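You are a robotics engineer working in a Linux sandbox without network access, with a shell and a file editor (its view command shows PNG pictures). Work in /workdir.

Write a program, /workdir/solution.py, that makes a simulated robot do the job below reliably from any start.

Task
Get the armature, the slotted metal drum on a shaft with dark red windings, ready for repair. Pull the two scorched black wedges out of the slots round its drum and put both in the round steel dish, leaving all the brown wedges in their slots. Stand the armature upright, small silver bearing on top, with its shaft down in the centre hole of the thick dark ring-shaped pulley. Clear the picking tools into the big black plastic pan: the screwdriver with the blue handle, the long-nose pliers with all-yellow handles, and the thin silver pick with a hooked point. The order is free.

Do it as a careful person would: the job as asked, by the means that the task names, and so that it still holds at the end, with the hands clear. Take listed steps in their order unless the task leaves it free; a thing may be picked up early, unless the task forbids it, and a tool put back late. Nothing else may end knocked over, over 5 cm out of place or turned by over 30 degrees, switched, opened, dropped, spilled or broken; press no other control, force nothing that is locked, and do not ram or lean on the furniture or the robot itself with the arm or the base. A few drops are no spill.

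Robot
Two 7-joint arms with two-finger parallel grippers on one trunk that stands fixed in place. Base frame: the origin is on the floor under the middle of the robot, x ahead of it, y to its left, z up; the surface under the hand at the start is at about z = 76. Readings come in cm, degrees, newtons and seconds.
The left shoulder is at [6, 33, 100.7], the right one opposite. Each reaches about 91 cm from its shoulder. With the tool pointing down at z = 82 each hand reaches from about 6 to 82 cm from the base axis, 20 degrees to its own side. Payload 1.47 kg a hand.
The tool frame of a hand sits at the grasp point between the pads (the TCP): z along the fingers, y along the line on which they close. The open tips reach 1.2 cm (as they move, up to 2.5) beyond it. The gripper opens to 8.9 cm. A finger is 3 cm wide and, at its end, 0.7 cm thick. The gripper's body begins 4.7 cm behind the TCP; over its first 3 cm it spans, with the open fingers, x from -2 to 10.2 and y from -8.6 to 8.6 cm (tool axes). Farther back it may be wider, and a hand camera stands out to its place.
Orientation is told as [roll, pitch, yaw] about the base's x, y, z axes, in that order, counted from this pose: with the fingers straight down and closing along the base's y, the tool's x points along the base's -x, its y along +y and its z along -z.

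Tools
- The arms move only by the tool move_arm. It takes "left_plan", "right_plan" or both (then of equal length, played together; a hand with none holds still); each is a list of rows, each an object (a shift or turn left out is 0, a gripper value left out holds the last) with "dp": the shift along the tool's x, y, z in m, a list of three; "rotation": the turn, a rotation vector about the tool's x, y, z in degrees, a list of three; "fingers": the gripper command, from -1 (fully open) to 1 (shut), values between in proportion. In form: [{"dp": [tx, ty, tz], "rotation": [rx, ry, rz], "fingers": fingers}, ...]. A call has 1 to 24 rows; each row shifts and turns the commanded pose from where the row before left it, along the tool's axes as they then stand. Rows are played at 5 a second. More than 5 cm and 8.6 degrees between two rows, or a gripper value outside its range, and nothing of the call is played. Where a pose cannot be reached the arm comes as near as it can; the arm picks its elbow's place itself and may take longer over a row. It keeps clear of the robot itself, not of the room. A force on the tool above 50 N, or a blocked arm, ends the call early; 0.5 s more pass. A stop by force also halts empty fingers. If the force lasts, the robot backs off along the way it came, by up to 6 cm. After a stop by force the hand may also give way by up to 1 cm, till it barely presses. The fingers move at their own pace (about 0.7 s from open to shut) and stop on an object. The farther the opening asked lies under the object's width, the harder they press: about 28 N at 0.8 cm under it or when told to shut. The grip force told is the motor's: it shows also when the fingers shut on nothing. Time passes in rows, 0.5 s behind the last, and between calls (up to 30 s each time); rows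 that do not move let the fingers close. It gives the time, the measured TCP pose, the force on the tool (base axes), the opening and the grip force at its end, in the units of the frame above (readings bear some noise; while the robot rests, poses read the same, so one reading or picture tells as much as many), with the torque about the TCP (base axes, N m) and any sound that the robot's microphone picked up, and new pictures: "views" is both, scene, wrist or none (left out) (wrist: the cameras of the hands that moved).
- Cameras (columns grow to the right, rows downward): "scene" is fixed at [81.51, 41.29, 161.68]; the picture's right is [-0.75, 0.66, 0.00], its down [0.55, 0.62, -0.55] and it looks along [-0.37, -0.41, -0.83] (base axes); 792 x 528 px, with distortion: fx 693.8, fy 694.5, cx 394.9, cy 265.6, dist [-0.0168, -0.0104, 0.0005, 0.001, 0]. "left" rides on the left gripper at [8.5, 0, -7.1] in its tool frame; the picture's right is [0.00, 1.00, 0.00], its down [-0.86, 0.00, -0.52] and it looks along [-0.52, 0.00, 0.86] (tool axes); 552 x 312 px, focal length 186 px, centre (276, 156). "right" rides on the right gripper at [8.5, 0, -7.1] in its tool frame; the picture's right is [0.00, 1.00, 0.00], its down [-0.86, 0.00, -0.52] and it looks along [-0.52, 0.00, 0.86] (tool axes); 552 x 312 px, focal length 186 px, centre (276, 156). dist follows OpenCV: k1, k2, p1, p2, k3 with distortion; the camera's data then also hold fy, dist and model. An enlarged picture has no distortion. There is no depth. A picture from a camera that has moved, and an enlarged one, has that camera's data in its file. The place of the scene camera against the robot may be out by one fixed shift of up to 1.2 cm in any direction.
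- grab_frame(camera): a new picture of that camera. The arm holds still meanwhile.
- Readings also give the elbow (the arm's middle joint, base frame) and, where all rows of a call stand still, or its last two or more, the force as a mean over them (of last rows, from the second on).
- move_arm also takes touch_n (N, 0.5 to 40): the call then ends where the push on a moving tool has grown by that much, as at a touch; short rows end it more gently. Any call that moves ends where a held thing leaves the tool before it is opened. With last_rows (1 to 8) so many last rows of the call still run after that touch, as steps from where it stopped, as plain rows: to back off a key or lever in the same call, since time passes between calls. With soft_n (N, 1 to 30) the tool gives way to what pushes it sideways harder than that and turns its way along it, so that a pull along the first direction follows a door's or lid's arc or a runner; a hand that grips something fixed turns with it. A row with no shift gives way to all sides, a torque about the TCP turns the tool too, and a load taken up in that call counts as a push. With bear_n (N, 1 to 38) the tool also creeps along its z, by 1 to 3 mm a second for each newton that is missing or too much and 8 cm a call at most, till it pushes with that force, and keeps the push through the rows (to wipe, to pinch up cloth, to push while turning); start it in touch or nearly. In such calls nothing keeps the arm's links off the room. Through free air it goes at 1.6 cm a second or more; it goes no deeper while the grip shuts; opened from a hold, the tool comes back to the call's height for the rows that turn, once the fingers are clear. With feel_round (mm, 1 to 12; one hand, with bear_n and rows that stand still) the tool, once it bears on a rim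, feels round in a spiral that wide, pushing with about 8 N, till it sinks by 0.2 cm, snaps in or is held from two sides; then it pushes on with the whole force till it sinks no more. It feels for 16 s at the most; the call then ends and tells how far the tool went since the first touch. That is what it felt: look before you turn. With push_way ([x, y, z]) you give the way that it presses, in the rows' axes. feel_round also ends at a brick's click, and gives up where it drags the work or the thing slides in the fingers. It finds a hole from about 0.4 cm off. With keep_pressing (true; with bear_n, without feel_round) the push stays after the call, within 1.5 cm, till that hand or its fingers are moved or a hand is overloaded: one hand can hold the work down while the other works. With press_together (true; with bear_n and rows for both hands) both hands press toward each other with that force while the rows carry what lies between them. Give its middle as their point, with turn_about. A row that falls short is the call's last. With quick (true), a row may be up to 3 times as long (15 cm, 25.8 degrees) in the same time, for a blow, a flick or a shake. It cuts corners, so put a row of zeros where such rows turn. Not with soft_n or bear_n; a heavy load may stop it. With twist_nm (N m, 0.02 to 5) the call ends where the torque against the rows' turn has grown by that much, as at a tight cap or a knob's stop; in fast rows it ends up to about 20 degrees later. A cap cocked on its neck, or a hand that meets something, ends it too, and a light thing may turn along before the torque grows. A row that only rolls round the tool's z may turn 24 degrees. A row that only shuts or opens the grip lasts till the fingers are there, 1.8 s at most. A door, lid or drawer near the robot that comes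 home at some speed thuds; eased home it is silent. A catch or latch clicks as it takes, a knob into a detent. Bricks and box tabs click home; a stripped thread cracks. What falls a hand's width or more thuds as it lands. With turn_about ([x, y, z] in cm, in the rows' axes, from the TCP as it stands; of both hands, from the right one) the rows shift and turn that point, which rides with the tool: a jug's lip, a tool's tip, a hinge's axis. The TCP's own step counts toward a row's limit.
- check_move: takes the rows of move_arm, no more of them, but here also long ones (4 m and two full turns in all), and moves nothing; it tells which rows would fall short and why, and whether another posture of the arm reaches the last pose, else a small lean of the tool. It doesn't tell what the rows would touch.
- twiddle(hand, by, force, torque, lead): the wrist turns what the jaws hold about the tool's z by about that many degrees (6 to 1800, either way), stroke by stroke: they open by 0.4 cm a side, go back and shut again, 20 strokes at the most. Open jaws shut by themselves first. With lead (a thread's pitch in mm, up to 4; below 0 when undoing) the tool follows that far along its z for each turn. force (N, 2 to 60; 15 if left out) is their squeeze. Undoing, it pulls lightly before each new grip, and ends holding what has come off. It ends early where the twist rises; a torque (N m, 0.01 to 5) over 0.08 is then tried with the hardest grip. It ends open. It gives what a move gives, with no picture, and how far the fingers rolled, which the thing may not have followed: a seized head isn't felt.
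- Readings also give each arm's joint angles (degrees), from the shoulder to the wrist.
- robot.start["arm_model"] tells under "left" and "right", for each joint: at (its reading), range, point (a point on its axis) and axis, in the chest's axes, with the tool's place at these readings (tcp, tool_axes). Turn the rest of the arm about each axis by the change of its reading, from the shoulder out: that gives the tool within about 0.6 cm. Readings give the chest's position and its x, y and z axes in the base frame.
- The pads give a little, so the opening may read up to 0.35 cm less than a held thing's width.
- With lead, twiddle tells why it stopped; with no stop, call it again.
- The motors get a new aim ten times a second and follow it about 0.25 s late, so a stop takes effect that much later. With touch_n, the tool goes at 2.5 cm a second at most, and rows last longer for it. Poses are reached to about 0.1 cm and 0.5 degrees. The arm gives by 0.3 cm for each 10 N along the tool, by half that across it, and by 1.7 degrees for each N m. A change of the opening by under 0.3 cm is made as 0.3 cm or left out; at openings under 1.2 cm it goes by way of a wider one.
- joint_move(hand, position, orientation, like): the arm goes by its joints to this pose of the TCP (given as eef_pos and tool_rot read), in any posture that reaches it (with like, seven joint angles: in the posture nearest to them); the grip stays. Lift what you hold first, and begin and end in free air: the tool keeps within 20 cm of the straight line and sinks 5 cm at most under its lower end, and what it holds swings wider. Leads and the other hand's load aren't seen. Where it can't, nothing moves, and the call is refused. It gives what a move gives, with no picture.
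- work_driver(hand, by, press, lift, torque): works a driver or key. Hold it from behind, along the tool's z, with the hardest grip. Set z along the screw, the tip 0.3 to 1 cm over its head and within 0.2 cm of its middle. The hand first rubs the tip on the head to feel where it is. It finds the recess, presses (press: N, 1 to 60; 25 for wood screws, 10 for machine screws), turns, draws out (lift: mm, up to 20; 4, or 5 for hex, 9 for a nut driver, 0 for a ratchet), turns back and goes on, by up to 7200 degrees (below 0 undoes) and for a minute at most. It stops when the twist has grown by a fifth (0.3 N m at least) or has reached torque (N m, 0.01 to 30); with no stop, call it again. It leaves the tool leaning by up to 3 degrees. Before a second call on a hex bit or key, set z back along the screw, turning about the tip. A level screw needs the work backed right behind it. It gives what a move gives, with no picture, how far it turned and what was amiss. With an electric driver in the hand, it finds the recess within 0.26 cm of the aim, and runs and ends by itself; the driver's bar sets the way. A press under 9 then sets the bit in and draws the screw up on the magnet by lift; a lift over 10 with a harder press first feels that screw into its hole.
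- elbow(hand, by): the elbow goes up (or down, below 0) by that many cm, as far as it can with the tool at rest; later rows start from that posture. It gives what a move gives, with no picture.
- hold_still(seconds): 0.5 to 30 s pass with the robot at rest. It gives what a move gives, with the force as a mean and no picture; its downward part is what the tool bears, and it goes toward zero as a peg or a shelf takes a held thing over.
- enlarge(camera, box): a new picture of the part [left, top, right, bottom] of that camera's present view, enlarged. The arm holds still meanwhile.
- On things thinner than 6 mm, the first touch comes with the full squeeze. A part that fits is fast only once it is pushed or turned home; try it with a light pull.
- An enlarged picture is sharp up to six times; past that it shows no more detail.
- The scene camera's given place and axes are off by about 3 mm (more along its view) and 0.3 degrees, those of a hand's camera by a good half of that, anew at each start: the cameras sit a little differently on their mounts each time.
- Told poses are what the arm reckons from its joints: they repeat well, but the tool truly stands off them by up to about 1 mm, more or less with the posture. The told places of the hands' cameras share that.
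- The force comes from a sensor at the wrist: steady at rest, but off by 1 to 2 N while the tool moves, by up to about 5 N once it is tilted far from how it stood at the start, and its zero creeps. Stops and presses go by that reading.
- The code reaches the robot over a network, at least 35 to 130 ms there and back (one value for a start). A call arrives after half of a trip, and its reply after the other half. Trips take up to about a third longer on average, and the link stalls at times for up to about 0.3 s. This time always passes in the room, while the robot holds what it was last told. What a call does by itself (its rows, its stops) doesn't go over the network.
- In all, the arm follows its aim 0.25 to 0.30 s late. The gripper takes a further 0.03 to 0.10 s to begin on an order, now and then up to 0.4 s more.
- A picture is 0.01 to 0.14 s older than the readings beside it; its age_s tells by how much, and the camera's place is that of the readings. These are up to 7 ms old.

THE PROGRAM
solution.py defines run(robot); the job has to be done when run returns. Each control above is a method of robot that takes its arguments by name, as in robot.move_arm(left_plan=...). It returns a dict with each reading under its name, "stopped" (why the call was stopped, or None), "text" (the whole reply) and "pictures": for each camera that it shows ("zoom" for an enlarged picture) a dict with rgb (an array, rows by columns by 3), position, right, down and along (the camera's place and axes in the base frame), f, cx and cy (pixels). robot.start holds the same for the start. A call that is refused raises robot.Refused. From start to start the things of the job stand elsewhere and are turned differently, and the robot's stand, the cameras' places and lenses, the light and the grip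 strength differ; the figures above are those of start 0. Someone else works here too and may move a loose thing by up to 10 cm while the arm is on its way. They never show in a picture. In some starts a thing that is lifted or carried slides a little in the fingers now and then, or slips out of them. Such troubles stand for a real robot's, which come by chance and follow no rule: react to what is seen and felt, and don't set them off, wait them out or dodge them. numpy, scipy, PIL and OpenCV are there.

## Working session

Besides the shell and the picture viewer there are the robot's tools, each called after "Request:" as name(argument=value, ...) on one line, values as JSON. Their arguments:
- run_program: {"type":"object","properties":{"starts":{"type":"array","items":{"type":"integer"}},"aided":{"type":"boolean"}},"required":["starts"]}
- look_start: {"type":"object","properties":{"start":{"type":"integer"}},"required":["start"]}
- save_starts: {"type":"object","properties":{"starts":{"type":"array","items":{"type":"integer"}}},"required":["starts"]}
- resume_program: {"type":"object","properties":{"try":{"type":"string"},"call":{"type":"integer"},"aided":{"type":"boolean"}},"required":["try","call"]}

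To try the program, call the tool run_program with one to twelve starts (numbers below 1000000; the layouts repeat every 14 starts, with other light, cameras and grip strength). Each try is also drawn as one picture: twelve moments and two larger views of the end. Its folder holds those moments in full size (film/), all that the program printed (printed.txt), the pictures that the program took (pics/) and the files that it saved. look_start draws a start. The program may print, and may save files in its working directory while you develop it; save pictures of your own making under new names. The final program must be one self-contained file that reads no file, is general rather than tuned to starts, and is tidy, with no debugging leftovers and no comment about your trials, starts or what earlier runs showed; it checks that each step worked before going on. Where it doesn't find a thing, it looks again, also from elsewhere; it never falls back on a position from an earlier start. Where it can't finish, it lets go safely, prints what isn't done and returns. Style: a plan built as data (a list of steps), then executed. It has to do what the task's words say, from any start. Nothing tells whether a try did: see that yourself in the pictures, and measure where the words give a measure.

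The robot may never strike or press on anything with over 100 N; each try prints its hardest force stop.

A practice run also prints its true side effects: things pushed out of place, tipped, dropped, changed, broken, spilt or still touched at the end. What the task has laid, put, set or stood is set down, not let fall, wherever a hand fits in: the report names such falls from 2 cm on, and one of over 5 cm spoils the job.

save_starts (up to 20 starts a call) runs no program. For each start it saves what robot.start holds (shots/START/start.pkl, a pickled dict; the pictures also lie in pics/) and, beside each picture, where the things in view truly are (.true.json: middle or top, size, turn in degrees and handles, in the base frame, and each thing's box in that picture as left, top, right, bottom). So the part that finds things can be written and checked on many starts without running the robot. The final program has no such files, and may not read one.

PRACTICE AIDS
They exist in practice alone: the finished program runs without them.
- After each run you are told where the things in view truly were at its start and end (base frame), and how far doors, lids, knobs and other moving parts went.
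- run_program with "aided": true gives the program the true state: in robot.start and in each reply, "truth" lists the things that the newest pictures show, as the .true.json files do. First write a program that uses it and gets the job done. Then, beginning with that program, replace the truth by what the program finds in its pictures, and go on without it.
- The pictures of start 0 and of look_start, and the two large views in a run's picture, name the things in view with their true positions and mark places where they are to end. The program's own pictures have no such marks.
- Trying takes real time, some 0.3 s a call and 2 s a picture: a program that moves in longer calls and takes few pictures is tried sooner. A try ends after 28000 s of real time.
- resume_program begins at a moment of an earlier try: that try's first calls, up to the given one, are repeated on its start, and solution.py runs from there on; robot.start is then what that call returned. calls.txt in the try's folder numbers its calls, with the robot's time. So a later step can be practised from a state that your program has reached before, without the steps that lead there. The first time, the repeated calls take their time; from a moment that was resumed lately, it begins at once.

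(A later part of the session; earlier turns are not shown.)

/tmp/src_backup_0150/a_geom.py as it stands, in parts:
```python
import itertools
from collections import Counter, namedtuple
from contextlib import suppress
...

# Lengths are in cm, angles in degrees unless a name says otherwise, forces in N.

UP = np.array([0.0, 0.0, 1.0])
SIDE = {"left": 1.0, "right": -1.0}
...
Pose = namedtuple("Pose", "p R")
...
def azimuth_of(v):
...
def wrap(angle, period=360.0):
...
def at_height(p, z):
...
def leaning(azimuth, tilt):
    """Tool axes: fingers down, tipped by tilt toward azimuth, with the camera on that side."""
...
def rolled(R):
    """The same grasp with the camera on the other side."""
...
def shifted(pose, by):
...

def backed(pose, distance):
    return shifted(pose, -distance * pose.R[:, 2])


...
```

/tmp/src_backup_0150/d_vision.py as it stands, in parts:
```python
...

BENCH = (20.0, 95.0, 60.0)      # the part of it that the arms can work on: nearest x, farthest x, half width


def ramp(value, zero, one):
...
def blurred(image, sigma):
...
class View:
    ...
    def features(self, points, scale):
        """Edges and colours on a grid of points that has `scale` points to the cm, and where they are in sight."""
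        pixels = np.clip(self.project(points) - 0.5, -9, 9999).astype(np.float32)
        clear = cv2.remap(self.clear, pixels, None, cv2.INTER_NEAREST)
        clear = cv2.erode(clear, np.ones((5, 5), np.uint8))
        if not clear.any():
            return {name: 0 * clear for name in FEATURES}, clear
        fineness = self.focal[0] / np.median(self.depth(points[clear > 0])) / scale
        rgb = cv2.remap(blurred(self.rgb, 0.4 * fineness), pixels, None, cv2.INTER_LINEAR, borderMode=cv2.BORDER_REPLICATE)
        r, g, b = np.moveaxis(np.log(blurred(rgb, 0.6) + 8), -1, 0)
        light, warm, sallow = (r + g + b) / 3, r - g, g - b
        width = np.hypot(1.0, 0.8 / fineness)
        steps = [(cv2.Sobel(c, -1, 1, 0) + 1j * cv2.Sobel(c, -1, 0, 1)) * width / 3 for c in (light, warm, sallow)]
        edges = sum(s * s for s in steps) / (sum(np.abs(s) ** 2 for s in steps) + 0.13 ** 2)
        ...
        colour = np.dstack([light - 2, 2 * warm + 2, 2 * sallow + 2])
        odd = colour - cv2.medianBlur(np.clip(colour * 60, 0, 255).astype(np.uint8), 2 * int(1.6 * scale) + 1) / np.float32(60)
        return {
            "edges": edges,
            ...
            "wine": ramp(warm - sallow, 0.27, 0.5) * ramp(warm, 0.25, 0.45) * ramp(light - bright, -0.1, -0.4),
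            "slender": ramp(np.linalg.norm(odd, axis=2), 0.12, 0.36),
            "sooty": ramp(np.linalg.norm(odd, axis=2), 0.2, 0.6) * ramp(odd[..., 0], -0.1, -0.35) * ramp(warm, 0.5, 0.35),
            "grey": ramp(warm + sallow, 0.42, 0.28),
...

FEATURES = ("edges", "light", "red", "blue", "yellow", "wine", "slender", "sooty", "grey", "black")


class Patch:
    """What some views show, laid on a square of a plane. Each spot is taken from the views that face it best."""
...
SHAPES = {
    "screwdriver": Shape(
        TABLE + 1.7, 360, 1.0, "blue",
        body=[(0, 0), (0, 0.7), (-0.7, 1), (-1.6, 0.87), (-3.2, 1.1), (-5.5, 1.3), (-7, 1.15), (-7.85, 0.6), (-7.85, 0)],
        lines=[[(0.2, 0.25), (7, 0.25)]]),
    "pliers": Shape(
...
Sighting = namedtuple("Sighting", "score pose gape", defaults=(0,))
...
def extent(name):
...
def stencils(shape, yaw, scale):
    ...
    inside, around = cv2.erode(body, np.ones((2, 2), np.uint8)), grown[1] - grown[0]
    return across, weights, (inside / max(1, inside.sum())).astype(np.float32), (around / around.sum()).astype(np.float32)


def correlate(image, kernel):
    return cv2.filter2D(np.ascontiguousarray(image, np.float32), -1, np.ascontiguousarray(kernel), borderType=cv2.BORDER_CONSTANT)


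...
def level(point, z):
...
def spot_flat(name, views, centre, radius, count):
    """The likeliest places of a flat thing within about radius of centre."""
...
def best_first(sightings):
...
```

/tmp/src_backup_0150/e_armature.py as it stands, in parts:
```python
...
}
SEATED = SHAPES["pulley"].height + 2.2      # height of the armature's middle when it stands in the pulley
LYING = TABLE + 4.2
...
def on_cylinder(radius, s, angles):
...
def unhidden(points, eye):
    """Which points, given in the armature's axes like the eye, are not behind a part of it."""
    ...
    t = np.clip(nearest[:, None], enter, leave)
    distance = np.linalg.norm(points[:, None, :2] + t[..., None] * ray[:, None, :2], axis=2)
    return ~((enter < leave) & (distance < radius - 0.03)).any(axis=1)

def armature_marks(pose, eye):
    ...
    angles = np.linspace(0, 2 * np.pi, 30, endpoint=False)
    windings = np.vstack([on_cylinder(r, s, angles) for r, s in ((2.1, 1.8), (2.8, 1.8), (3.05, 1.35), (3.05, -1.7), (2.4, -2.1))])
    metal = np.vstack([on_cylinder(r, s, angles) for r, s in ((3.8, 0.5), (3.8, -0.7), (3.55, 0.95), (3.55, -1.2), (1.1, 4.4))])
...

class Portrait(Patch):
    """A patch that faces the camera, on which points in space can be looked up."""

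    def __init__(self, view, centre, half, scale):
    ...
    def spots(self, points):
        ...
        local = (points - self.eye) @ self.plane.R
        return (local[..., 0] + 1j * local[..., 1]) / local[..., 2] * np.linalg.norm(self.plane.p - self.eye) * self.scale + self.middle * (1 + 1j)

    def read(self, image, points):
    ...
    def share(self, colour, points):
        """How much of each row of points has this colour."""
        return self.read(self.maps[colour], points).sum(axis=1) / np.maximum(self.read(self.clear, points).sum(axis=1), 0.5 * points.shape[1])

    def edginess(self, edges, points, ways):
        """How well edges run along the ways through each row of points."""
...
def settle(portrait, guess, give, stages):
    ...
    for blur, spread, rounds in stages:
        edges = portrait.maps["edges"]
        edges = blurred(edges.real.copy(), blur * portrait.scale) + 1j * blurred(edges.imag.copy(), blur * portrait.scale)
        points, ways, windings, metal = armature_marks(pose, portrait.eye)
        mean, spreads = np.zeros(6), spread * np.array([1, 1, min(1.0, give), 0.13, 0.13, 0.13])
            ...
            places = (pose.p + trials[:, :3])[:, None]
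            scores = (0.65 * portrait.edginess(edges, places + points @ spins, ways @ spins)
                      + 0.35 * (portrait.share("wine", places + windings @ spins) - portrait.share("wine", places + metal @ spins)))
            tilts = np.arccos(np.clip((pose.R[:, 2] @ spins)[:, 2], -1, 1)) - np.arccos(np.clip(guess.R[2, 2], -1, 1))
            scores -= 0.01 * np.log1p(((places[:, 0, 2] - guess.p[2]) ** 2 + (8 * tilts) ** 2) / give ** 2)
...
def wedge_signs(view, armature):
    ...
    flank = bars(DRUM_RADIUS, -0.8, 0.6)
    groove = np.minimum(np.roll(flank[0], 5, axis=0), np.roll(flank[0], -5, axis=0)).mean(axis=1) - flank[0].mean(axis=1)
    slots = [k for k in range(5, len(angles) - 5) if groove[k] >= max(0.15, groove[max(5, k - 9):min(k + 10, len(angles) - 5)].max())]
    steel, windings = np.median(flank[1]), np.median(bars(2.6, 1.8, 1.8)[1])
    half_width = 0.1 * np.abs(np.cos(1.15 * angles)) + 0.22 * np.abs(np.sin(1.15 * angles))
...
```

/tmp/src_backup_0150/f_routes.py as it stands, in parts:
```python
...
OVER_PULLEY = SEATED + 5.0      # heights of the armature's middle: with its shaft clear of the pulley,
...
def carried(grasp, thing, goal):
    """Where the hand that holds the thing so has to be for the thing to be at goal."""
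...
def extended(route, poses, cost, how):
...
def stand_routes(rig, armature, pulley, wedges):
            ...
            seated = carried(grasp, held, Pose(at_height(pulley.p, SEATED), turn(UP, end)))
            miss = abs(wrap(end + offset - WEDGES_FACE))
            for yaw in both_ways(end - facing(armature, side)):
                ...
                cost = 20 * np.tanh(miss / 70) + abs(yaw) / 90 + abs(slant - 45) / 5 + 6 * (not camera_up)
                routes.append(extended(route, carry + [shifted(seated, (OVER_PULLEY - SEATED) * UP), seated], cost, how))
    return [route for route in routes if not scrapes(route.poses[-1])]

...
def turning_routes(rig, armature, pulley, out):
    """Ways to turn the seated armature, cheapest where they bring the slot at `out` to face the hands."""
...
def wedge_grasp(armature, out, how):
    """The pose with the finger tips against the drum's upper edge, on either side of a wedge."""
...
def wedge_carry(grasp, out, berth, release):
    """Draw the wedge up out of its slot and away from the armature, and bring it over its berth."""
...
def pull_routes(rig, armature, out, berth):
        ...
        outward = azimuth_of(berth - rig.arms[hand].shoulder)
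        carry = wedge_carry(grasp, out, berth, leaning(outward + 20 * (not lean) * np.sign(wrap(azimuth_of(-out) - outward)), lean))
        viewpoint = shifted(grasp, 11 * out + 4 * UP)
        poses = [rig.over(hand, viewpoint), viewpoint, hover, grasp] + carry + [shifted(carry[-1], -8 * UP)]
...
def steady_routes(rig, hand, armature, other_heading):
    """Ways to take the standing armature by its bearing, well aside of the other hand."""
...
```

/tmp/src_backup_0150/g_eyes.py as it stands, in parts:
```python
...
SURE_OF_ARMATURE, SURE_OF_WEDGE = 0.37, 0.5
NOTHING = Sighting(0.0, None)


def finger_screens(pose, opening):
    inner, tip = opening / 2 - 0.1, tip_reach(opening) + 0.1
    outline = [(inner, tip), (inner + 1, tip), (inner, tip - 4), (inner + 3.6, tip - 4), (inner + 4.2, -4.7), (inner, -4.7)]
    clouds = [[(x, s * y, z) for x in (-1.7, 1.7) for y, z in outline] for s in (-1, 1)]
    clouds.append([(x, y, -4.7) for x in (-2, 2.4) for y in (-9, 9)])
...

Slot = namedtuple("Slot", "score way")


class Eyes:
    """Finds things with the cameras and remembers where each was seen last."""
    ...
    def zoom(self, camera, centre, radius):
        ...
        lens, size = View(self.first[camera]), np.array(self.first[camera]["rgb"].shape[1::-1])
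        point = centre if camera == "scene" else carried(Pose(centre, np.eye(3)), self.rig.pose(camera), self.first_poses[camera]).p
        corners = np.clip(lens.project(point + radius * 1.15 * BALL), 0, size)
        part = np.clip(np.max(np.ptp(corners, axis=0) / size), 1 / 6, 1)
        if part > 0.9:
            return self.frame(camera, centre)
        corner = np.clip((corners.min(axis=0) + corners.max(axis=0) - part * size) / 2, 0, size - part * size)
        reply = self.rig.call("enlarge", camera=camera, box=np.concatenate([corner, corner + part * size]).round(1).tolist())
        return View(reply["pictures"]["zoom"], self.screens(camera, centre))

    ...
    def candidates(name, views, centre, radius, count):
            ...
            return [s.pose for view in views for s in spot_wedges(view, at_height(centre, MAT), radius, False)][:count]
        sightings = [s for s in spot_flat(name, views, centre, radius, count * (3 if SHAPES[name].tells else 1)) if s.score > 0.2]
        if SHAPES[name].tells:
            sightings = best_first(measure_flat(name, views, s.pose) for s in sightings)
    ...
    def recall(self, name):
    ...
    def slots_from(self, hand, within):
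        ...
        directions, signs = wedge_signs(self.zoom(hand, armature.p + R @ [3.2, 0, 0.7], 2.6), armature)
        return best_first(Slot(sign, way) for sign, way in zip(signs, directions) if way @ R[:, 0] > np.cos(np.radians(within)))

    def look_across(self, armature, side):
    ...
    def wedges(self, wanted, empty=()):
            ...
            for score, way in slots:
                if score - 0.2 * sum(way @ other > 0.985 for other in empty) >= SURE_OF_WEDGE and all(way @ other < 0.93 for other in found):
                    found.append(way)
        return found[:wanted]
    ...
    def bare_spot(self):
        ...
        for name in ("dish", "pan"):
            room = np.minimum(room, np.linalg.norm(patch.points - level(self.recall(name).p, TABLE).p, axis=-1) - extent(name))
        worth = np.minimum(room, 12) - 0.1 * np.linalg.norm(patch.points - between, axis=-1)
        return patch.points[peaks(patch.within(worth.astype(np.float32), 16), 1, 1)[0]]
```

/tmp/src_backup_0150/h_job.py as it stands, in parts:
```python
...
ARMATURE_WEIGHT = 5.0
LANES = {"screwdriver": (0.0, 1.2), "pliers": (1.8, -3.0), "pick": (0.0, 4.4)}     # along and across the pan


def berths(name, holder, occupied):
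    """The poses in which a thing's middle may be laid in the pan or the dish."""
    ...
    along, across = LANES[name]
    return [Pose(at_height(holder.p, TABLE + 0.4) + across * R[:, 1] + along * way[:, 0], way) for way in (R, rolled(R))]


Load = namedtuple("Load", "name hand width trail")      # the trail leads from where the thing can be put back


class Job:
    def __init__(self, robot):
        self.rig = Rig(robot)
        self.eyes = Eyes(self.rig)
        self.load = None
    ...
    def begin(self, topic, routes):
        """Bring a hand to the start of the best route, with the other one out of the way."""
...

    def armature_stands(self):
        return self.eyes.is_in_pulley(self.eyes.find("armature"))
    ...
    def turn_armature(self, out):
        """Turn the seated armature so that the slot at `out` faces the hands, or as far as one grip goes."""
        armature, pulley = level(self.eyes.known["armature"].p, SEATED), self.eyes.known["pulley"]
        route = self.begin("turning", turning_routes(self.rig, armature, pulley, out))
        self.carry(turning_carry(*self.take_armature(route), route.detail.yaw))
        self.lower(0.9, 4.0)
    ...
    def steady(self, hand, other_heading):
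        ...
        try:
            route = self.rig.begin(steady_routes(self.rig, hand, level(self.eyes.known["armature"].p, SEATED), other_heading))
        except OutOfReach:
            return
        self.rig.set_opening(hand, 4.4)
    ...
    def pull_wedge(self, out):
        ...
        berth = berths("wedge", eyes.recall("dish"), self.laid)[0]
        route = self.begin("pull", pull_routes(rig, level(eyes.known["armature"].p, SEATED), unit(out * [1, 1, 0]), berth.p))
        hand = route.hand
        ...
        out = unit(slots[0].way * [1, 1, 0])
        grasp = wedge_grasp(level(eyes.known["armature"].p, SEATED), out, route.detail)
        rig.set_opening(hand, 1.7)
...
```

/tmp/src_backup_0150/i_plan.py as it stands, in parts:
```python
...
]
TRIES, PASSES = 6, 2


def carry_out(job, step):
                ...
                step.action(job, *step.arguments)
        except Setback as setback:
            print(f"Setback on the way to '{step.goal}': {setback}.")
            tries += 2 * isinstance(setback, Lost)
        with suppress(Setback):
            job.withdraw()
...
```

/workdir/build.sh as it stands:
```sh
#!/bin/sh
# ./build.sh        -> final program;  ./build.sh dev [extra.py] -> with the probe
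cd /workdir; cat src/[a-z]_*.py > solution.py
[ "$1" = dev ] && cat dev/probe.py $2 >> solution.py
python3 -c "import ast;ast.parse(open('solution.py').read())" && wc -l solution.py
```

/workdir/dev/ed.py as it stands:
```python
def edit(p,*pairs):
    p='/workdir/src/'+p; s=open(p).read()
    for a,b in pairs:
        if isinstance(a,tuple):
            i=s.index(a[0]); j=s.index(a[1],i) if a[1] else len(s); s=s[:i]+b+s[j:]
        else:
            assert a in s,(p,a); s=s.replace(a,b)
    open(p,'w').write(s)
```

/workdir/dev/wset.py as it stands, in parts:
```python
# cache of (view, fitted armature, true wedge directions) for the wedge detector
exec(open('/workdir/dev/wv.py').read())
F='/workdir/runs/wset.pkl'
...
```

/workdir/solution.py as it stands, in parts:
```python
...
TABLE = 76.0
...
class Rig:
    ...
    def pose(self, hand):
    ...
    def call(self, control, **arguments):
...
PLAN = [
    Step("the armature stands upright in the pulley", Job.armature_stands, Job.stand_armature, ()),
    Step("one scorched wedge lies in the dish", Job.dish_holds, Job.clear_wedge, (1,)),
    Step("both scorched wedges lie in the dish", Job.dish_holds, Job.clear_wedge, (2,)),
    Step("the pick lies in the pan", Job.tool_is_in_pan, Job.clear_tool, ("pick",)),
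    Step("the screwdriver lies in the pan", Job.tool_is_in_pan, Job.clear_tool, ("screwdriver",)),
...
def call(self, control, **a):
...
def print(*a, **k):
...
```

```bash
cd /workdir && cat > /tmp/tidy.py <<'EOF'
import sys; sys.path.insert(0,'/workdir/dev')
from ed import edit
edit('a_geom.py',
 ('import itertools\n', '''"""Get the armature ready for repair.

The armature is stood in the pulley, its two scorched wedges are pulled and laid in the dish, and the pick, the
screwdriver and the pliers are laid in the pan. PLAN, at the end, lists the steps. Each has a check made with the
cameras and an action that is repeated, in another way if need be, till the check holds.

Lengths are in cm, angles in degrees unless a name says otherwise, and forces in N.
"""

import itertools
'''),
 ('# Lengths are in cm, angles in degrees unless a name says otherwise, forces in N.\n\n',''),
 ('''def backed(pose, distance):
    return shifted(pose, -distance * pose.R[:, 2])''','''def backed(pose, by):
    return shifted(pose, -by * pose.R[:, 2])'''),
)
edit('d_vision.py',
 ('''        rgb = cv2.remap(blurred(self.rgb, 0.4 * fineness), pixels, None, cv2.INTER_LINEAR, borderMode=cv2.BORDER_REPLICATE)
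''','''        smooth = blurred(self.rgb, 0.4 * fineness)
        rgb = cv2.remap(smooth, pixels, None, cv2.INTER_LINEAR, borderMode=cv2.BORDER_REPLICATE)
'''),
 ('''        odd = colour - cv2.medianBlur(np.clip(colour * 60, 0, 255).astype(np.uint8), 2 * int(1.6 * scale) + 1) / np.float32(60)
''','''        usual = cv2.medianBlur(np.clip(colour * 60, 0, 255).astype(np.uint8), 2 * int(1.6 * scale) + 1)
        odd = colour - usual / np.float32(60)
        oddness = np.linalg.norm(odd, axis=2)
'''),
 ('ramp(np.linalg.norm(odd, axis=2), 0.12, 0.36)','ramp(oddness, 0.12, 0.36)'),
 ('ramp(np.linalg.norm(odd, axis=2), 0.2, 0.6)','ramp(oddness, 0.2, 0.6)'),
 ('(-7, 1.15), (-7.85, 0.6), (-7.85, 0)],','(-7, 1.15), (-7.85, 0.6),\n              (-7.85, 0)],'),
 ('''    return across, weights, (inside / max(1, inside.sum())).astype(np.float32), (around / around.sum()).astype(np.float32)
''','''    return across, weights, *((part / max(1, part.sum())).astype(np.float32) for part in (inside, around))
'''),
 ('''    return cv2.filter2D(np.ascontiguousarray(image, np.float32), -1, np.ascontiguousarray(kernel), borderType=cv2.BORDER_CONSTANT)
''','''    image, kernel = np.ascontiguousarray(image, np.float32), np.ascontiguousarray(kernel)
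    return cv2.filter2D(image, -1, kernel, borderType=cv2.BORDER_CONSTANT)
'''),
 ('''

FEATURES = ("edges", "light", "red", "blue", "yellow", "wine", "slender", "sooty", "grey", "black")
''',''),
 ('''nearest x, farthest x, half width
''','''nearest x, farthest x, half width
FEATURES = ("edges", "light", "red", "blue", "yellow", "wine", "slender", "sooty", "grey", "black")
'''),
)
edit('e_armature.py',
 ('''    distance = np.linalg.norm(points[:, None, :2] + t[..., None] * ray[:, None, :2], axis=2)
    return ~((enter < leave) & (distance < radius - 0.03)).any(axis=1)''',
  '''    off_axis = np.linalg.norm(points[:, None, :2] + t[..., None] * ray[:, None, :2], axis=2)
    return ~((enter < leave) & (off_axis < radius - 0.03)).any(axis=1)'''),
 (('    windings = np.vstack([on_cylinder(r, s, angles)','\n\nclass Portrait'),
 '''    windings, metal = (np.vstack([on_cylinder(r, s, angles) for r, s in rings]) for rings in (WINDING_RINGS, METAL_RINGS))
    seen = unhidden(edges, eye)
    marks = edges[seen], ways[seen], windings[unhidden(windings, eye)], metal[unhidden(metal, eye)]
    return [points @ R.T for points in marks]
'''.replace('''    windings, metal = (np.vstack([on_cylinder(r, s, angles) for r, s in rings]) for rings in (WINDING_RINGS, METAL_RINGS))
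''','''    windings = np.vstack([on_cylinder(r, s, angles) for r, s in WINDING_RINGS])
    metal = np.vstack([on_cylinder(r, s, angles) for r, s in METAL_RINGS])
''')),
 ('''SEATED = SHAPES''','''WINDING_RINGS = ((2.1, 1.8), (2.8, 1.8), (3.05, 1.35), (3.05, -1.7), (2.4, -2.1))     # radius, place on the axis
METAL_RINGS = ((3.8, 0.5), (3.8, -0.7), (3.55, 0.95), (3.55, -1.2), (1.1, 4.4))
SEATED = SHAPES'''),
 ('''        return (local[..., 0] + 1j * local[..., 1]) / local[..., 2] * np.linalg.norm(self.plane.p - self.eye) * self.scale + self.middle * (1 + 1j)
''','''        focal = np.linalg.norm(self.plane.p - self.eye) * self.scale
        return (local[..., 0] + 1j * local[..., 1]) / local[..., 2] * focal + self.middle * (1 + 1j)
'''),
 ('''        return self.read(self.maps[colour], points).sum(axis=1) / np.maximum(self.read(self.clear, points).sum(axis=1), 0.5 * points.shape[1])
''','''        in_sight = self.read(self.clear, points).sum(axis=1)
        return self.read(self.maps[colour], points).sum(axis=1) / np.maximum(in_sight, 0.5 * points.shape[1])
'''),
 ('''        edges = portrait.maps["edges"]
        edges = blurred(edges.real.copy(), blur * portrait.scale) + 1j * blurred(edges.imag.copy(), blur * portrait.scale)
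''','''        sharp, sigma = portrait.maps["edges"], blur * portrait.scale
        edges = blurred(sharp.real.copy(), sigma) + 1j * blurred(sharp.imag.copy(), sigma)
'''),
 ('''            scores = (0.65 * portrait.edginess(edges, places + points @ spins, ways @ spins)
                      + 0.35 * (portrait.share("wine", places + windings @ spins) - portrait.share("wine", places + metal @ spins)))
''','''            colour = portrait.share("wine", places + windings @ spins) - portrait.share("wine", places + metal @ spins)
            scores = 0.65 * portrait.edginess(edges, places + points @ spins, ways @ spins) + 0.35 * colour
'''),
 (('    groove = np.minimum(np.roll','    steel, windings'),
 '''    shade = np.minimum(np.roll(flank[0], 5, axis=0), np.roll(flank[0], -5, axis=0)) - flank[0]
    groove, last = shade.mean(axis=1), len(angles) - 5
    slots = [k for k in range(5, last) if groove[k] >= max(0.15, groove[max(5, k - 9):min(k + 10, last)].max())]
'''),
)
edit('f_routes.py',
 ('''                routes.append(extended(route, carry + [shifted(seated, (OVER_PULLEY - SEATED) * UP), seated], cost, how))
''','''                routes.append(extended(route, carry + seating, cost, how))
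'''),
 ('''            miss = abs(wrap(end + offset''','''            seating = [shifted(seated, (OVER_PULLEY - SEATED) * UP), seated]
            miss = abs(wrap(end + offset'''),
 ('''        carry = wedge_carry(grasp, out, berth, leaning(outward + 20 * (not lean) * np.sign(wrap(azimuth_of(-out) - outward)), lean))
''','''        aside = 0 if lean else 20 * np.sign(wrap(azimuth_of(-out) - outward))
        carry = wedge_carry(grasp, out, berth, leaning(outward + aside, lean))
'''),
)
edit('g_eyes.py',
 ('''    outline = [(inner, tip), (inner + 1, tip), (inner, tip - 4), (inner + 3.6, tip - 4), (inner + 4.2, -4.7), (inner, -4.7)]
    clouds = [[(x, s * y, z) for''','''    outline = [(0, tip), (1, tip), (0, tip - 4), (3.6, tip - 4), (4.2, -4.7), (0, -4.7)]
    clouds = [[(x, s * (inner + y), z) for'''),
 ('''        point = centre if camera == "scene" else carried(Pose(centre, np.eye(3)), self.rig.pose(camera), self.first_poses[camera]).p
''','''        point = centre
        if camera in SIDE:      # the lens stands where the hand stood in its first picture
            point = carried(Pose(centre, np.eye(3)), self.rig.pose(camera), self.first_poses[camera]).p
'''),
 ('''        reply = self.rig.call("enlarge", camera=camera, box=np.concatenate([corner, corner + part * size]).round(1).tolist())
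''','''        box = np.concatenate([corner, corner + part * size]).round(1).tolist()
        reply = self.rig.call("enlarge", camera=camera, box=box)
'''),
 ('''        sightings = [s for s in spot_flat(name, views, centre, radius, count * (3 if SHAPES[name].tells else 1)) if s.score > 0.2]
''','''        spares = 2 * count if SHAPES[name].tells else 0
        sightings = [s for s in spot_flat(name, views, centre, radius, count + spares) if s.score > 0.2]
'''),
 ('''        return best_first(Slot(sign, way) for sign, way in zip(signs, directions) if way @ R[:, 0] > np.cos(np.radians(within)))
''','''        in_front = directions @ R[:, 0] > np.cos(np.radians(within))
        return best_first(map(Slot, signs[in_front], directions[in_front]))
'''),
 ('''                if score - 0.2 * sum(way @ other > 0.985 for other in empty) >= SURE_OF_WEDGE and all(way @ other < 0.93 for other in found):
''','''                doubt = 0.2 * sum(way @ other > 0.985 for other in empty)
                if score - doubt >= SURE_OF_WEDGE and all(way @ other < 0.93 for other in found):
'''),
 ('''            room = np.minimum(room, np.linalg.norm(patch.points - level(self.recall(name).p, TABLE).p, axis=-1) - extent(name))
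''','''            middle = at_height(self.recall(name).p, TABLE)
            room = np.minimum(room, np.linalg.norm(patch.points - middle, axis=-1) - extent(name))
'''),
 ('''NOTHING = Sighting(0.0, None)
''','''NOTHING = Sighting(0.0, None)

Slot = namedtuple("Slot", "score way")
'''),
 ('''Slot = namedtuple("Slot", "score way")


class Eyes''','''class Eyes'''),
)
edit('h_job.py',
 ('''    return [Pose(at_height(holder.p, TABLE + 0.4) + across * R[:, 1] + along * way[:, 0], way) for way in (R, rolled(R))]
''','''    lane = at_height(holder.p, TABLE + 0.4) + across * R[:, 1]
    return [Pose(lane + along * way[:, 0], way) for way in (R, rolled(R))]
'''),
 ('''        try:
            route = self.rig.begin(steady_routes(self.rig, hand, level(self.eyes.known["armature"].p, SEATED), other_heading))
''','''        try:
            route = self.rig.begin(steady_routes(self.rig, hand, self.seated(), other_heading))
'''),
 ('''pull_routes(rig, level(eyes.known["armature"].p, SEATED), unit''','''pull_routes(rig, self.seated(), unit'''),
 ('''wedge_grasp(level(eyes.known["armature"].p, SEATED), out''','''wedge_grasp(self.seated(), out'''),
 ('''        armature, pulley = level(self.eyes.known["armature"].p, SEATED), self.eyes.known["pulley"]
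        route = self.begin("turning", turning_routes(self.rig, armature, pulley, out))
''','''        route = self.begin("turning", turning_routes(self.rig, self.seated(), self.eyes.known["pulley"], out))
'''),
 ('''    def armature_stands(self):''','''    def seated(self):
        """The pose of the armature in its seat, where it was seen last."""
        return level(self.eyes.known["armature"].p, SEATED)

    def armature_stands(self):'''),
 ('''Load = namedtuple("Load", "name hand width trail")      # the trail leads from where the thing can be put back


class Job:
''','''class Job:
    """The checks and actions that the steps of the plan are made of."""

'''),
 ('''# along and across the pan
''','''# along and across the pan

Load = namedtuple("Load", "name hand width trail")      # the trail leads from where the thing can be put back
'''),
)
import glob
for p in sorted(glob.glob('/workdir/src/*.py')):
    s=open(p).read().strip('\n')+'\n'
    if not p.endswith('a_geom.py'): s='\n\n'+s
    open(p,'w').write(s)
EOF
python3 /tmp/tidy.py && ./build.sh && awk 'length>120{print FILENAME":"FNR": "$0}' solution.py; grep -n -B3 '^# -----' solution.py | head -70; grep -n -i -E 'debug|trial|start [0-9]|todo|layout' solution.py
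```

```text
1812 solution.py
34-    """A thing is not to be found."""
35-
36-
37:# --------------------------------------------------------------------------- geometry
--
133-    return [y for y in (wrap(yaw), wrap(yaw) - 360 * np.sign(wrap(yaw))) if abs(y) < 290][:1 + (wrap(yaw) != 0)]
134-
135-
136:# --------------------------------------------------------------------------- kinematics
--
254-        return centres, np.array([7.0] * 7 + [6.5, 6.5, 7.0, 3.5, 4.0, 4.0, 3.0])
255-
256-
257:# --------------------------------------------------------------------------- moving the robot
--
422-            self.begin([Route(hand, [pose])])
423-
424-
425:# --------------------------------------------------------------------------- pictures
--
527-        return np.where(near & (x > BENCH[0]) & (x < BENCH[1]) & (np.abs(y) < BENCH[2]), blurred(score, 0.7), -1.0)
528-
529-
530:# --------------------------------------------------------------------------- flat things
--
738-    return sorted(sightings, key=lambda sighting: -sighting.score)
739-
740-
741:# --------------------------------------------------------------------------- the armature in pictures
--
916-    return on_cylinder(1, 0, angles[slots]) @ R.T, np.array([signs[k - 3:k + 4].max() for k in slots])
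917-
918-
919:# --------------------------------------------------------------------------- grasps and routes
--
1160-    return routes
1161-
1162-
1163:# --------------------------------------------------------------------------- looking
--
1434-        return patch.points[peaks(patch.within(worth.astype(np.float32), 16), 1, 1)[0]]
1435-
1436-
1437:# --------------------------------------------------------------------------- the work
--
1766-        self.lay_in("dish", berth)
1767-
1768-
1769:# --------------------------------------------------------------------------- the plan
848:            trials = mean + spreads * random.normal(size=(100, 6))
849:            trials[0] = mean
850:            spins = Rotation.from_rotvec(np.cross(pose.R[:, 2], trials[:, 3:])).as_matrix().transpose(0, 2, 1)
851:            places = (pose.p + trials[:, :3])[:, None]
856:            elite = trials[np.argsort(-scores)[:12]]
```

```bash
cd /workdir && sed -i 's/\btrials\b/samples/g' src/e_armature.py && python3 - <<'EOF'
import sys; sys.path.insert(0,'/workdir/dev')
from ed import edit
edit('i_plan.py',
 ('TRIES, PASSES = 6, 2\n','TRIES, PASSES = 6, 2\nFAULTS = (Setback, LookupError, ValueError, cv2.error)      # a fit can break down on a picture that shows too little\n'),
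 ('''        except Setback as setback:
            print(f"Setback on the way to '{step.goal}': {setback}.")
            tries += 2 * isinstance(setback, Lost)
''','''        except FAULTS as fault:
            print(f"{type(fault).__name__} on the way to '{step.goal}': {fault}.")
            tries += 2 * isinstance(fault, Lost)
'''))
EOF
./build.sh && awk 'length>120{print FILENAME":"FNR": "$0}' solution.py; python3 -c "
import solution as s, numpy as np
print(s.on_cylinder(1,0,np.arange(3.)[[]]).shape)"; rm -rf __pycache__
```

```text
1813 solution.py
(0, 3)
```

Request:
run_program(starts=[100,101,102,103])

```text
start 100: the program ran to its end; ended at 520 s after 270 calls; force stops 0; side effects: none; picture: runs/024_start100/film.png
truly, at the start (base frame, cm): scorched slot wedge middle [64.1, 5.1, 83.7], turned -132.0 degrees; steel parts dish middle [35.9, -14.0, 78.1], turned -19.0 degrees; scorched slot wedge middle [61.6, 7.0, 83.3], turned -132.0 degrees; armature middle [62.7, 5.2, 80.2], turned -132.0 degrees; pulley bore top [75.2, 8.1, 76.8], turned -90.0 degrees; screwdriver middle [67.0, -15.1, 77.8], turned 17.0 degrees; drain pan middle [31.1, 25.3, 78.9], turned 52.0 degrees; long nose pliers middle [69.5, -19.1, 77.0], turned 14.0 degrees; hook pick middle [59.7, 11.9, 76.9], turned -32.0 degrees; compressor shaft middle [57.6, 25.4, 87.8], turned to -0.0 degrees (shut 0.0, open 360.0); socket wrench middle [53.4, 15.0, 76.8], turned 4.0 degrees; compressor middle [58.0, 26.1, 82.0], turned -90.0 degrees; armature bearing middle [60.4, 2.6, 82.9], turned to -0.0 degrees (shut 0.0, open 360.0); slot wedge middle [64.2, 6.8, 82.9], turned -132.0 degrees; wire scrap middle [54.5, 3.4, 76.6], turned -82.0 degrees; cold chisel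 middle [62.9, 18.3, 77.0], turned 1.0 degrees
truly, at the end (base frame, cm): steel parts dish middle [35.9, -14.0, 78.1], turned -19.0 degrees; armature middle [74.2, 8.1, 82.3], turned 27.0 degrees; screwdriver middle [30.1, 27.0, 77.7], turned 58.0 degrees; drain pan middle [31.3, 25.5, 78.9], turned 52.0 degrees; long nose pliers middle [35.1, 24.3, 76.9], turned 52.0 degrees; hook pick middle [27.8, 27.3, 76.8], turned -129.0 degrees
truly, parts that move: compressor shaft turns from 0 (shut) to 360 (open) degrees: -0 at the start, -0 to -0 on the way, -0 at the end; armature bearing turns from 0 (shut) to 360 (open) degrees: -0 at the start, -0.3 to 3.6 on the way, 3.6 at the end; long nose pliers handle turns from 0 (shut) to 32 (open) degrees: 0 at the start, 0 to 0 on the way, -0 at the end; puller tip slides from -50 (shut) to 20 (open) mm: -0 at the start, -0 to -0 on the way, -0 at the end; puller right jaw turns from -8 (shut) to 30 (open) degrees: -0 at the start, -0 to -0 on the way, -0 at the end; pulley bearing turns from 0 (shut) to 360 (open) degrees: -0 at the start, -0 to -0 on the way, -0 at the end; puller screw turns from 0 (shut) to 360 (open) degrees: -0 at the start, -0 to -0 on the way, -0 at the end
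The job is done.

start 101: the program ran to its end; ended at 574 s after 287 calls; force stops 0; side effects: none; picture: runs/024_start101/film.png
truly, at the start (base frame, cm): scorched slot wedge middle [64.1, -4.9, 83.7], turned -132.0 degrees; steel parts dish middle [34.4, -23.5, 78.1], turned -46.0 degrees; scorched slot wedge middle [61.6, -3.0, 83.3], turned -132.0 degrees; armature middle [62.7, -4.8, 80.2], turned -132.0 degrees; pulley bore top [75.2, -1.9, 76.8], turned -90.0 degrees; screwdriver middle [67.0, -25.1, 77.8], turned 17.0 degrees; drain pan middle [33.3, 24.6, 78.9], turned -89.0 degrees; long nose pliers middle [69.5, -29.1, 77.0], turned 14.0 degrees; hook pick middle [59.7, 1.9, 76.9], turned -32.0 degrees; compressor shaft middle [57.6, 15.4, 87.8], turned to -0.0 degrees (shut 0.0, open 360.0); socket wrench middle [53.4, 5.0, 76.8], turned 4.0 degrees; compressor middle [58.0, 16.1, 82.0], turned -90.0 degrees; armature bearing middle [60.4, -7.4, 82.9], turned to -0.0 degrees (shut 0.0, open 360.0); slot wedge middle [64.2, -3.2, 82.9], turned -132.0 degrees; wire scrap middle [54.5, -6.6, 76.6], turned -82.0 degrees; cold chisel middle [62.9, 8.3, 77.0], turned 1.0 degrees
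truly, at the end (base frame, cm): steel parts dish middle [34.4, -23.5, 78.1], turned -46.0 degrees; armature middle [74.6, -1.8, 82.3], turned 27.0 degrees; screwdriver middle [30.7, 24.6, 77.7], turned 98.0 degrees; drain pan middle [32.9, 24.6, 78.9], turned -89.0 degrees; long nose pliers middle [36.3, 26.7, 76.9], turned 90.0 degrees; hook pick middle [28.8, 24.8, 76.8], turned -89.0 degrees
truly, parts that move: compressor shaft turns from 0 (shut) to 360 (open) degrees: -0 at the start, -0 to -0 on the way, -0 at the end; armature bearing turns from 0 (shut) to 360 (open) degrees: -0 at the start, -0.2 to -0 on the way, -0.2 at the end; long nose pliers handle turns from 0 (shut) to 32 (open) degrees: 0 at the start, 0 to 0 on the way, 0 at the end; puller tip slides from -50 (shut) to 20 (open) mm: -0 at the start, -0 to -0 on the way, -0 at the end; puller right jaw turns from -8 (shut) to 30 (open) degrees: -0 at the start, -0 to -0 on the way, -0 at the end; pulley bearing turns from 0 (shut) to 360 (open) degrees: -0 at the start, -0 to -0 on the way, -0 at the end; puller screw turns from 0 (shut) to 360 (open) degrees: -0 at the start, -0 to -0 on the way, -0 at the end; puller left jaw turns from -8 (shut) to 30 (open) degrees: -0 at the start, -0 to -0 on the way, -0 at the end
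The job is done.

start 102: the program ran to its end; ended at 529 s after 267 calls; force stops 0; side effects: none; picture: runs/024_start102/film.png
truly, at the start (base frame, cm): scorched slot wedge middle [64.1, 5.1, 83.7], turned -132.0 degrees; steel parts dish middle [39.5, -8.4, 78.1], turned 104.0 degrees; scorched slot wedge middle [61.6, 7.0, 83.3], turned -132.0 degrees; armature middle [62.7, 5.2, 80.2], turned -132.0 degrees; pulley bore top [75.2, 8.1, 76.8], turned -90.0 degrees; screwdriver middle [67.0, -15.1, 77.8], turned 17.0 degrees; drain pan middle [28.7, 25.3, 78.9], turned -93.0 degrees; long nose pliers middle [69.5, -19.1, 77.0], turned 14.0 degrees; hook pick middle [59.7, 11.9, 76.9], turned -32.0 degrees; compressor shaft middle [57.6, 25.4, 87.8], turned to -0.0 degrees (shut 0.0, open 360.0); compressor middle [58.0, 26.1, 82.0], turned -90.0 degrees; socket wrench middle [53.4, 15.0, 76.8], turned 4.0 degrees; armature bearing middle [60.4, 2.6, 82.9], turned to -0.0 degrees (shut 0.0, open 360.0); wire scrap middle [54.5, 3.4, 76.6], turned -82.0 degrees; extension bar middle [61.4, -0.6, 77.0], turned -164.0 degrees; deep socket middle [64.2, -4.5, 77.3], turned -129.0 degrees
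truly, at the end (base frame, cm): steel parts dish middle [39.5, -8.4, 78.1], turned 104.0 degrees; armature middle [74.8, 7.8, 82.3], turned 37.0 degrees; screwdriver middle [27.7, 25.5, 77.7], turned 88.0 degrees; drain pan middle [28.5, 25.3, 78.9], turned -94.0 degrees; long nose pliers middle [32.8, 27.3, 76.9], turned 87.0 degrees; hook pick middle [24.3, 25.7, 76.8], turned -93.0 degrees
truly, parts that move: compressor shaft turns from 0 (shut) to 360 (open) degrees: -0 at the start, -0 to -0 on the way, -0 at the end; armature bearing turns from 0 (shut) to 360 (open) degrees: -0 at the start, -6.9 to 0.1 on the way, -6.9 at the end; long nose pliers handle turns from 0 (shut) to 32 (open) degrees: 0 at the start, 0 to 0 on the way, 0 at the end; puller tip slides from -50 (shut) to 20 (open) mm: -0 at the start, -0 to -0 on the way, -0 at the end; puller right jaw turns from -8 (shut) to 30 (open) degrees: -0 at the start, -0 to -0 on the way, -0 at the end; pulley bearing turns from 0 (shut) to 360 (open) degrees: -0 at the start, -0 to -0 on the way, 0 at the end; puller left jaw turns from -8 (shut) to 30 (open) degrees: -0 at the start, -0 to -0 on the way, -0 at the end; puller screw turns from 0 (shut) to 360 (open) degrees: -0 at the start, -0 to -0 on the way, -0 at the end
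The job is done.

start 103: the program ran to its end; ended at 660 s after 322 calls; force stops 0; side effects: compressor was pushed out of place; picture: runs/024_start103/film.png
truly, at the start (base frame, cm): scorched slot wedge middle [69.1, 5.1, 83.7], turned -132.0 degrees; steel parts dish middle [45.3, -31.9, 78.1], turned -3.0 degrees; scorched slot wedge middle [66.6, 7.0, 83.3], turned -132.0 degrees; armature middle [67.7, 5.2, 80.2], turned -132.0 degrees; pulley bore top [80.2, 8.1, 76.8], turned -90.0 degrees; screwdriver middle [72.0, -15.1, 77.8], turned 17.0 degrees; drain pan middle [34.1, -4.2, 78.9], turned -75.0 degrees; long nose pliers middle [74.5, -19.1, 77.0], turned 14.0 degrees; hook pick middle [64.7, 11.9, 76.9], turned -32.0 degrees; compressor shaft middle [62.6, 25.4, 87.8], turned to -0.0 degrees (shut 0.0, open 360.0); socket wrench middle [58.4, 15.0, 76.8], turned 4.0 degrees; compressor middle [63.0, 26.1, 82.0], turned -90.0 degrees; armature bearing middle [65.4, 2.6, 82.9], turned to -0.0 degrees (shut 0.0, open 360.0); wire scrap middle [59.5, 3.4, 76.6], turned -82.0 degrees; slot wedge middle [68.3, 7.5, 82.8], turned -132.0 degrees; slot wedge middle [69.2, 6.8, 82.9], turned -132.0 degrees
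truly, at the end (base frame, cm): scorched slot wedge middle [45.7, -29.7, 77.6], turned 115.0 degrees; steel parts dish middle [45.3, -31.9, 78.1], turned -3.0 degrees; scorched slot wedge middle [46.0, -34.0, 77.6], turned -72.0 degrees; armature middle [79.8, 8.0, 82.3], turned 47.0 degrees; screwdriver middle [32.3, -4.9, 77.7], turned -82.0 degrees; drain pan middle [34.2, -4.2, 78.9], turned -74.0 degrees; long nose pliers middle [36.9, -5.5, 76.9], turned -74.0 degrees; hook pick middle [30.5, -5.3, 76.8], turned -74.0 degrees
truly, parts that move: compressor shaft turns from 0 (shut) to 360 (open) degrees: -0 at the start, -0 to -0 on the way, 0 at the end; armature bearing turns from 0 (shut) to 360 (open) degrees: -0 at the start, -3.1 to 0.3 on the way, -2.8 at the end; long nose pliers handle turns from 0 (shut) to 32 (open) degrees: 0 at the start, 0 to 0 on the way, 0 at the end; puller tip slides from -50 (shut) to 20 (open) mm: -0 at the start, -0 to -0 on the way, -0 at the end; puller right jaw turns from -8 (shut) to 30 (open) degrees: -0 at the start, -0 to -0 on the way, -0 at the end; puller screw turns from 0 (shut) to 360 (open) degrees: -0 at the start, -0 to -0 on the way, -0 at the end; puller left jaw turns from -8 (shut) to 30 (open) degrees: -0 at the start, -0 to -0 on the way, -0 at the end; pulley bearing turns from 0 (shut) to 360 (open) degrees: -0 at the start, -0 to -0 on the way, -0 at the end
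Setback on the way to 'the armature stands upright in the pulley': the shaft missed the hole.
The job is done.
```

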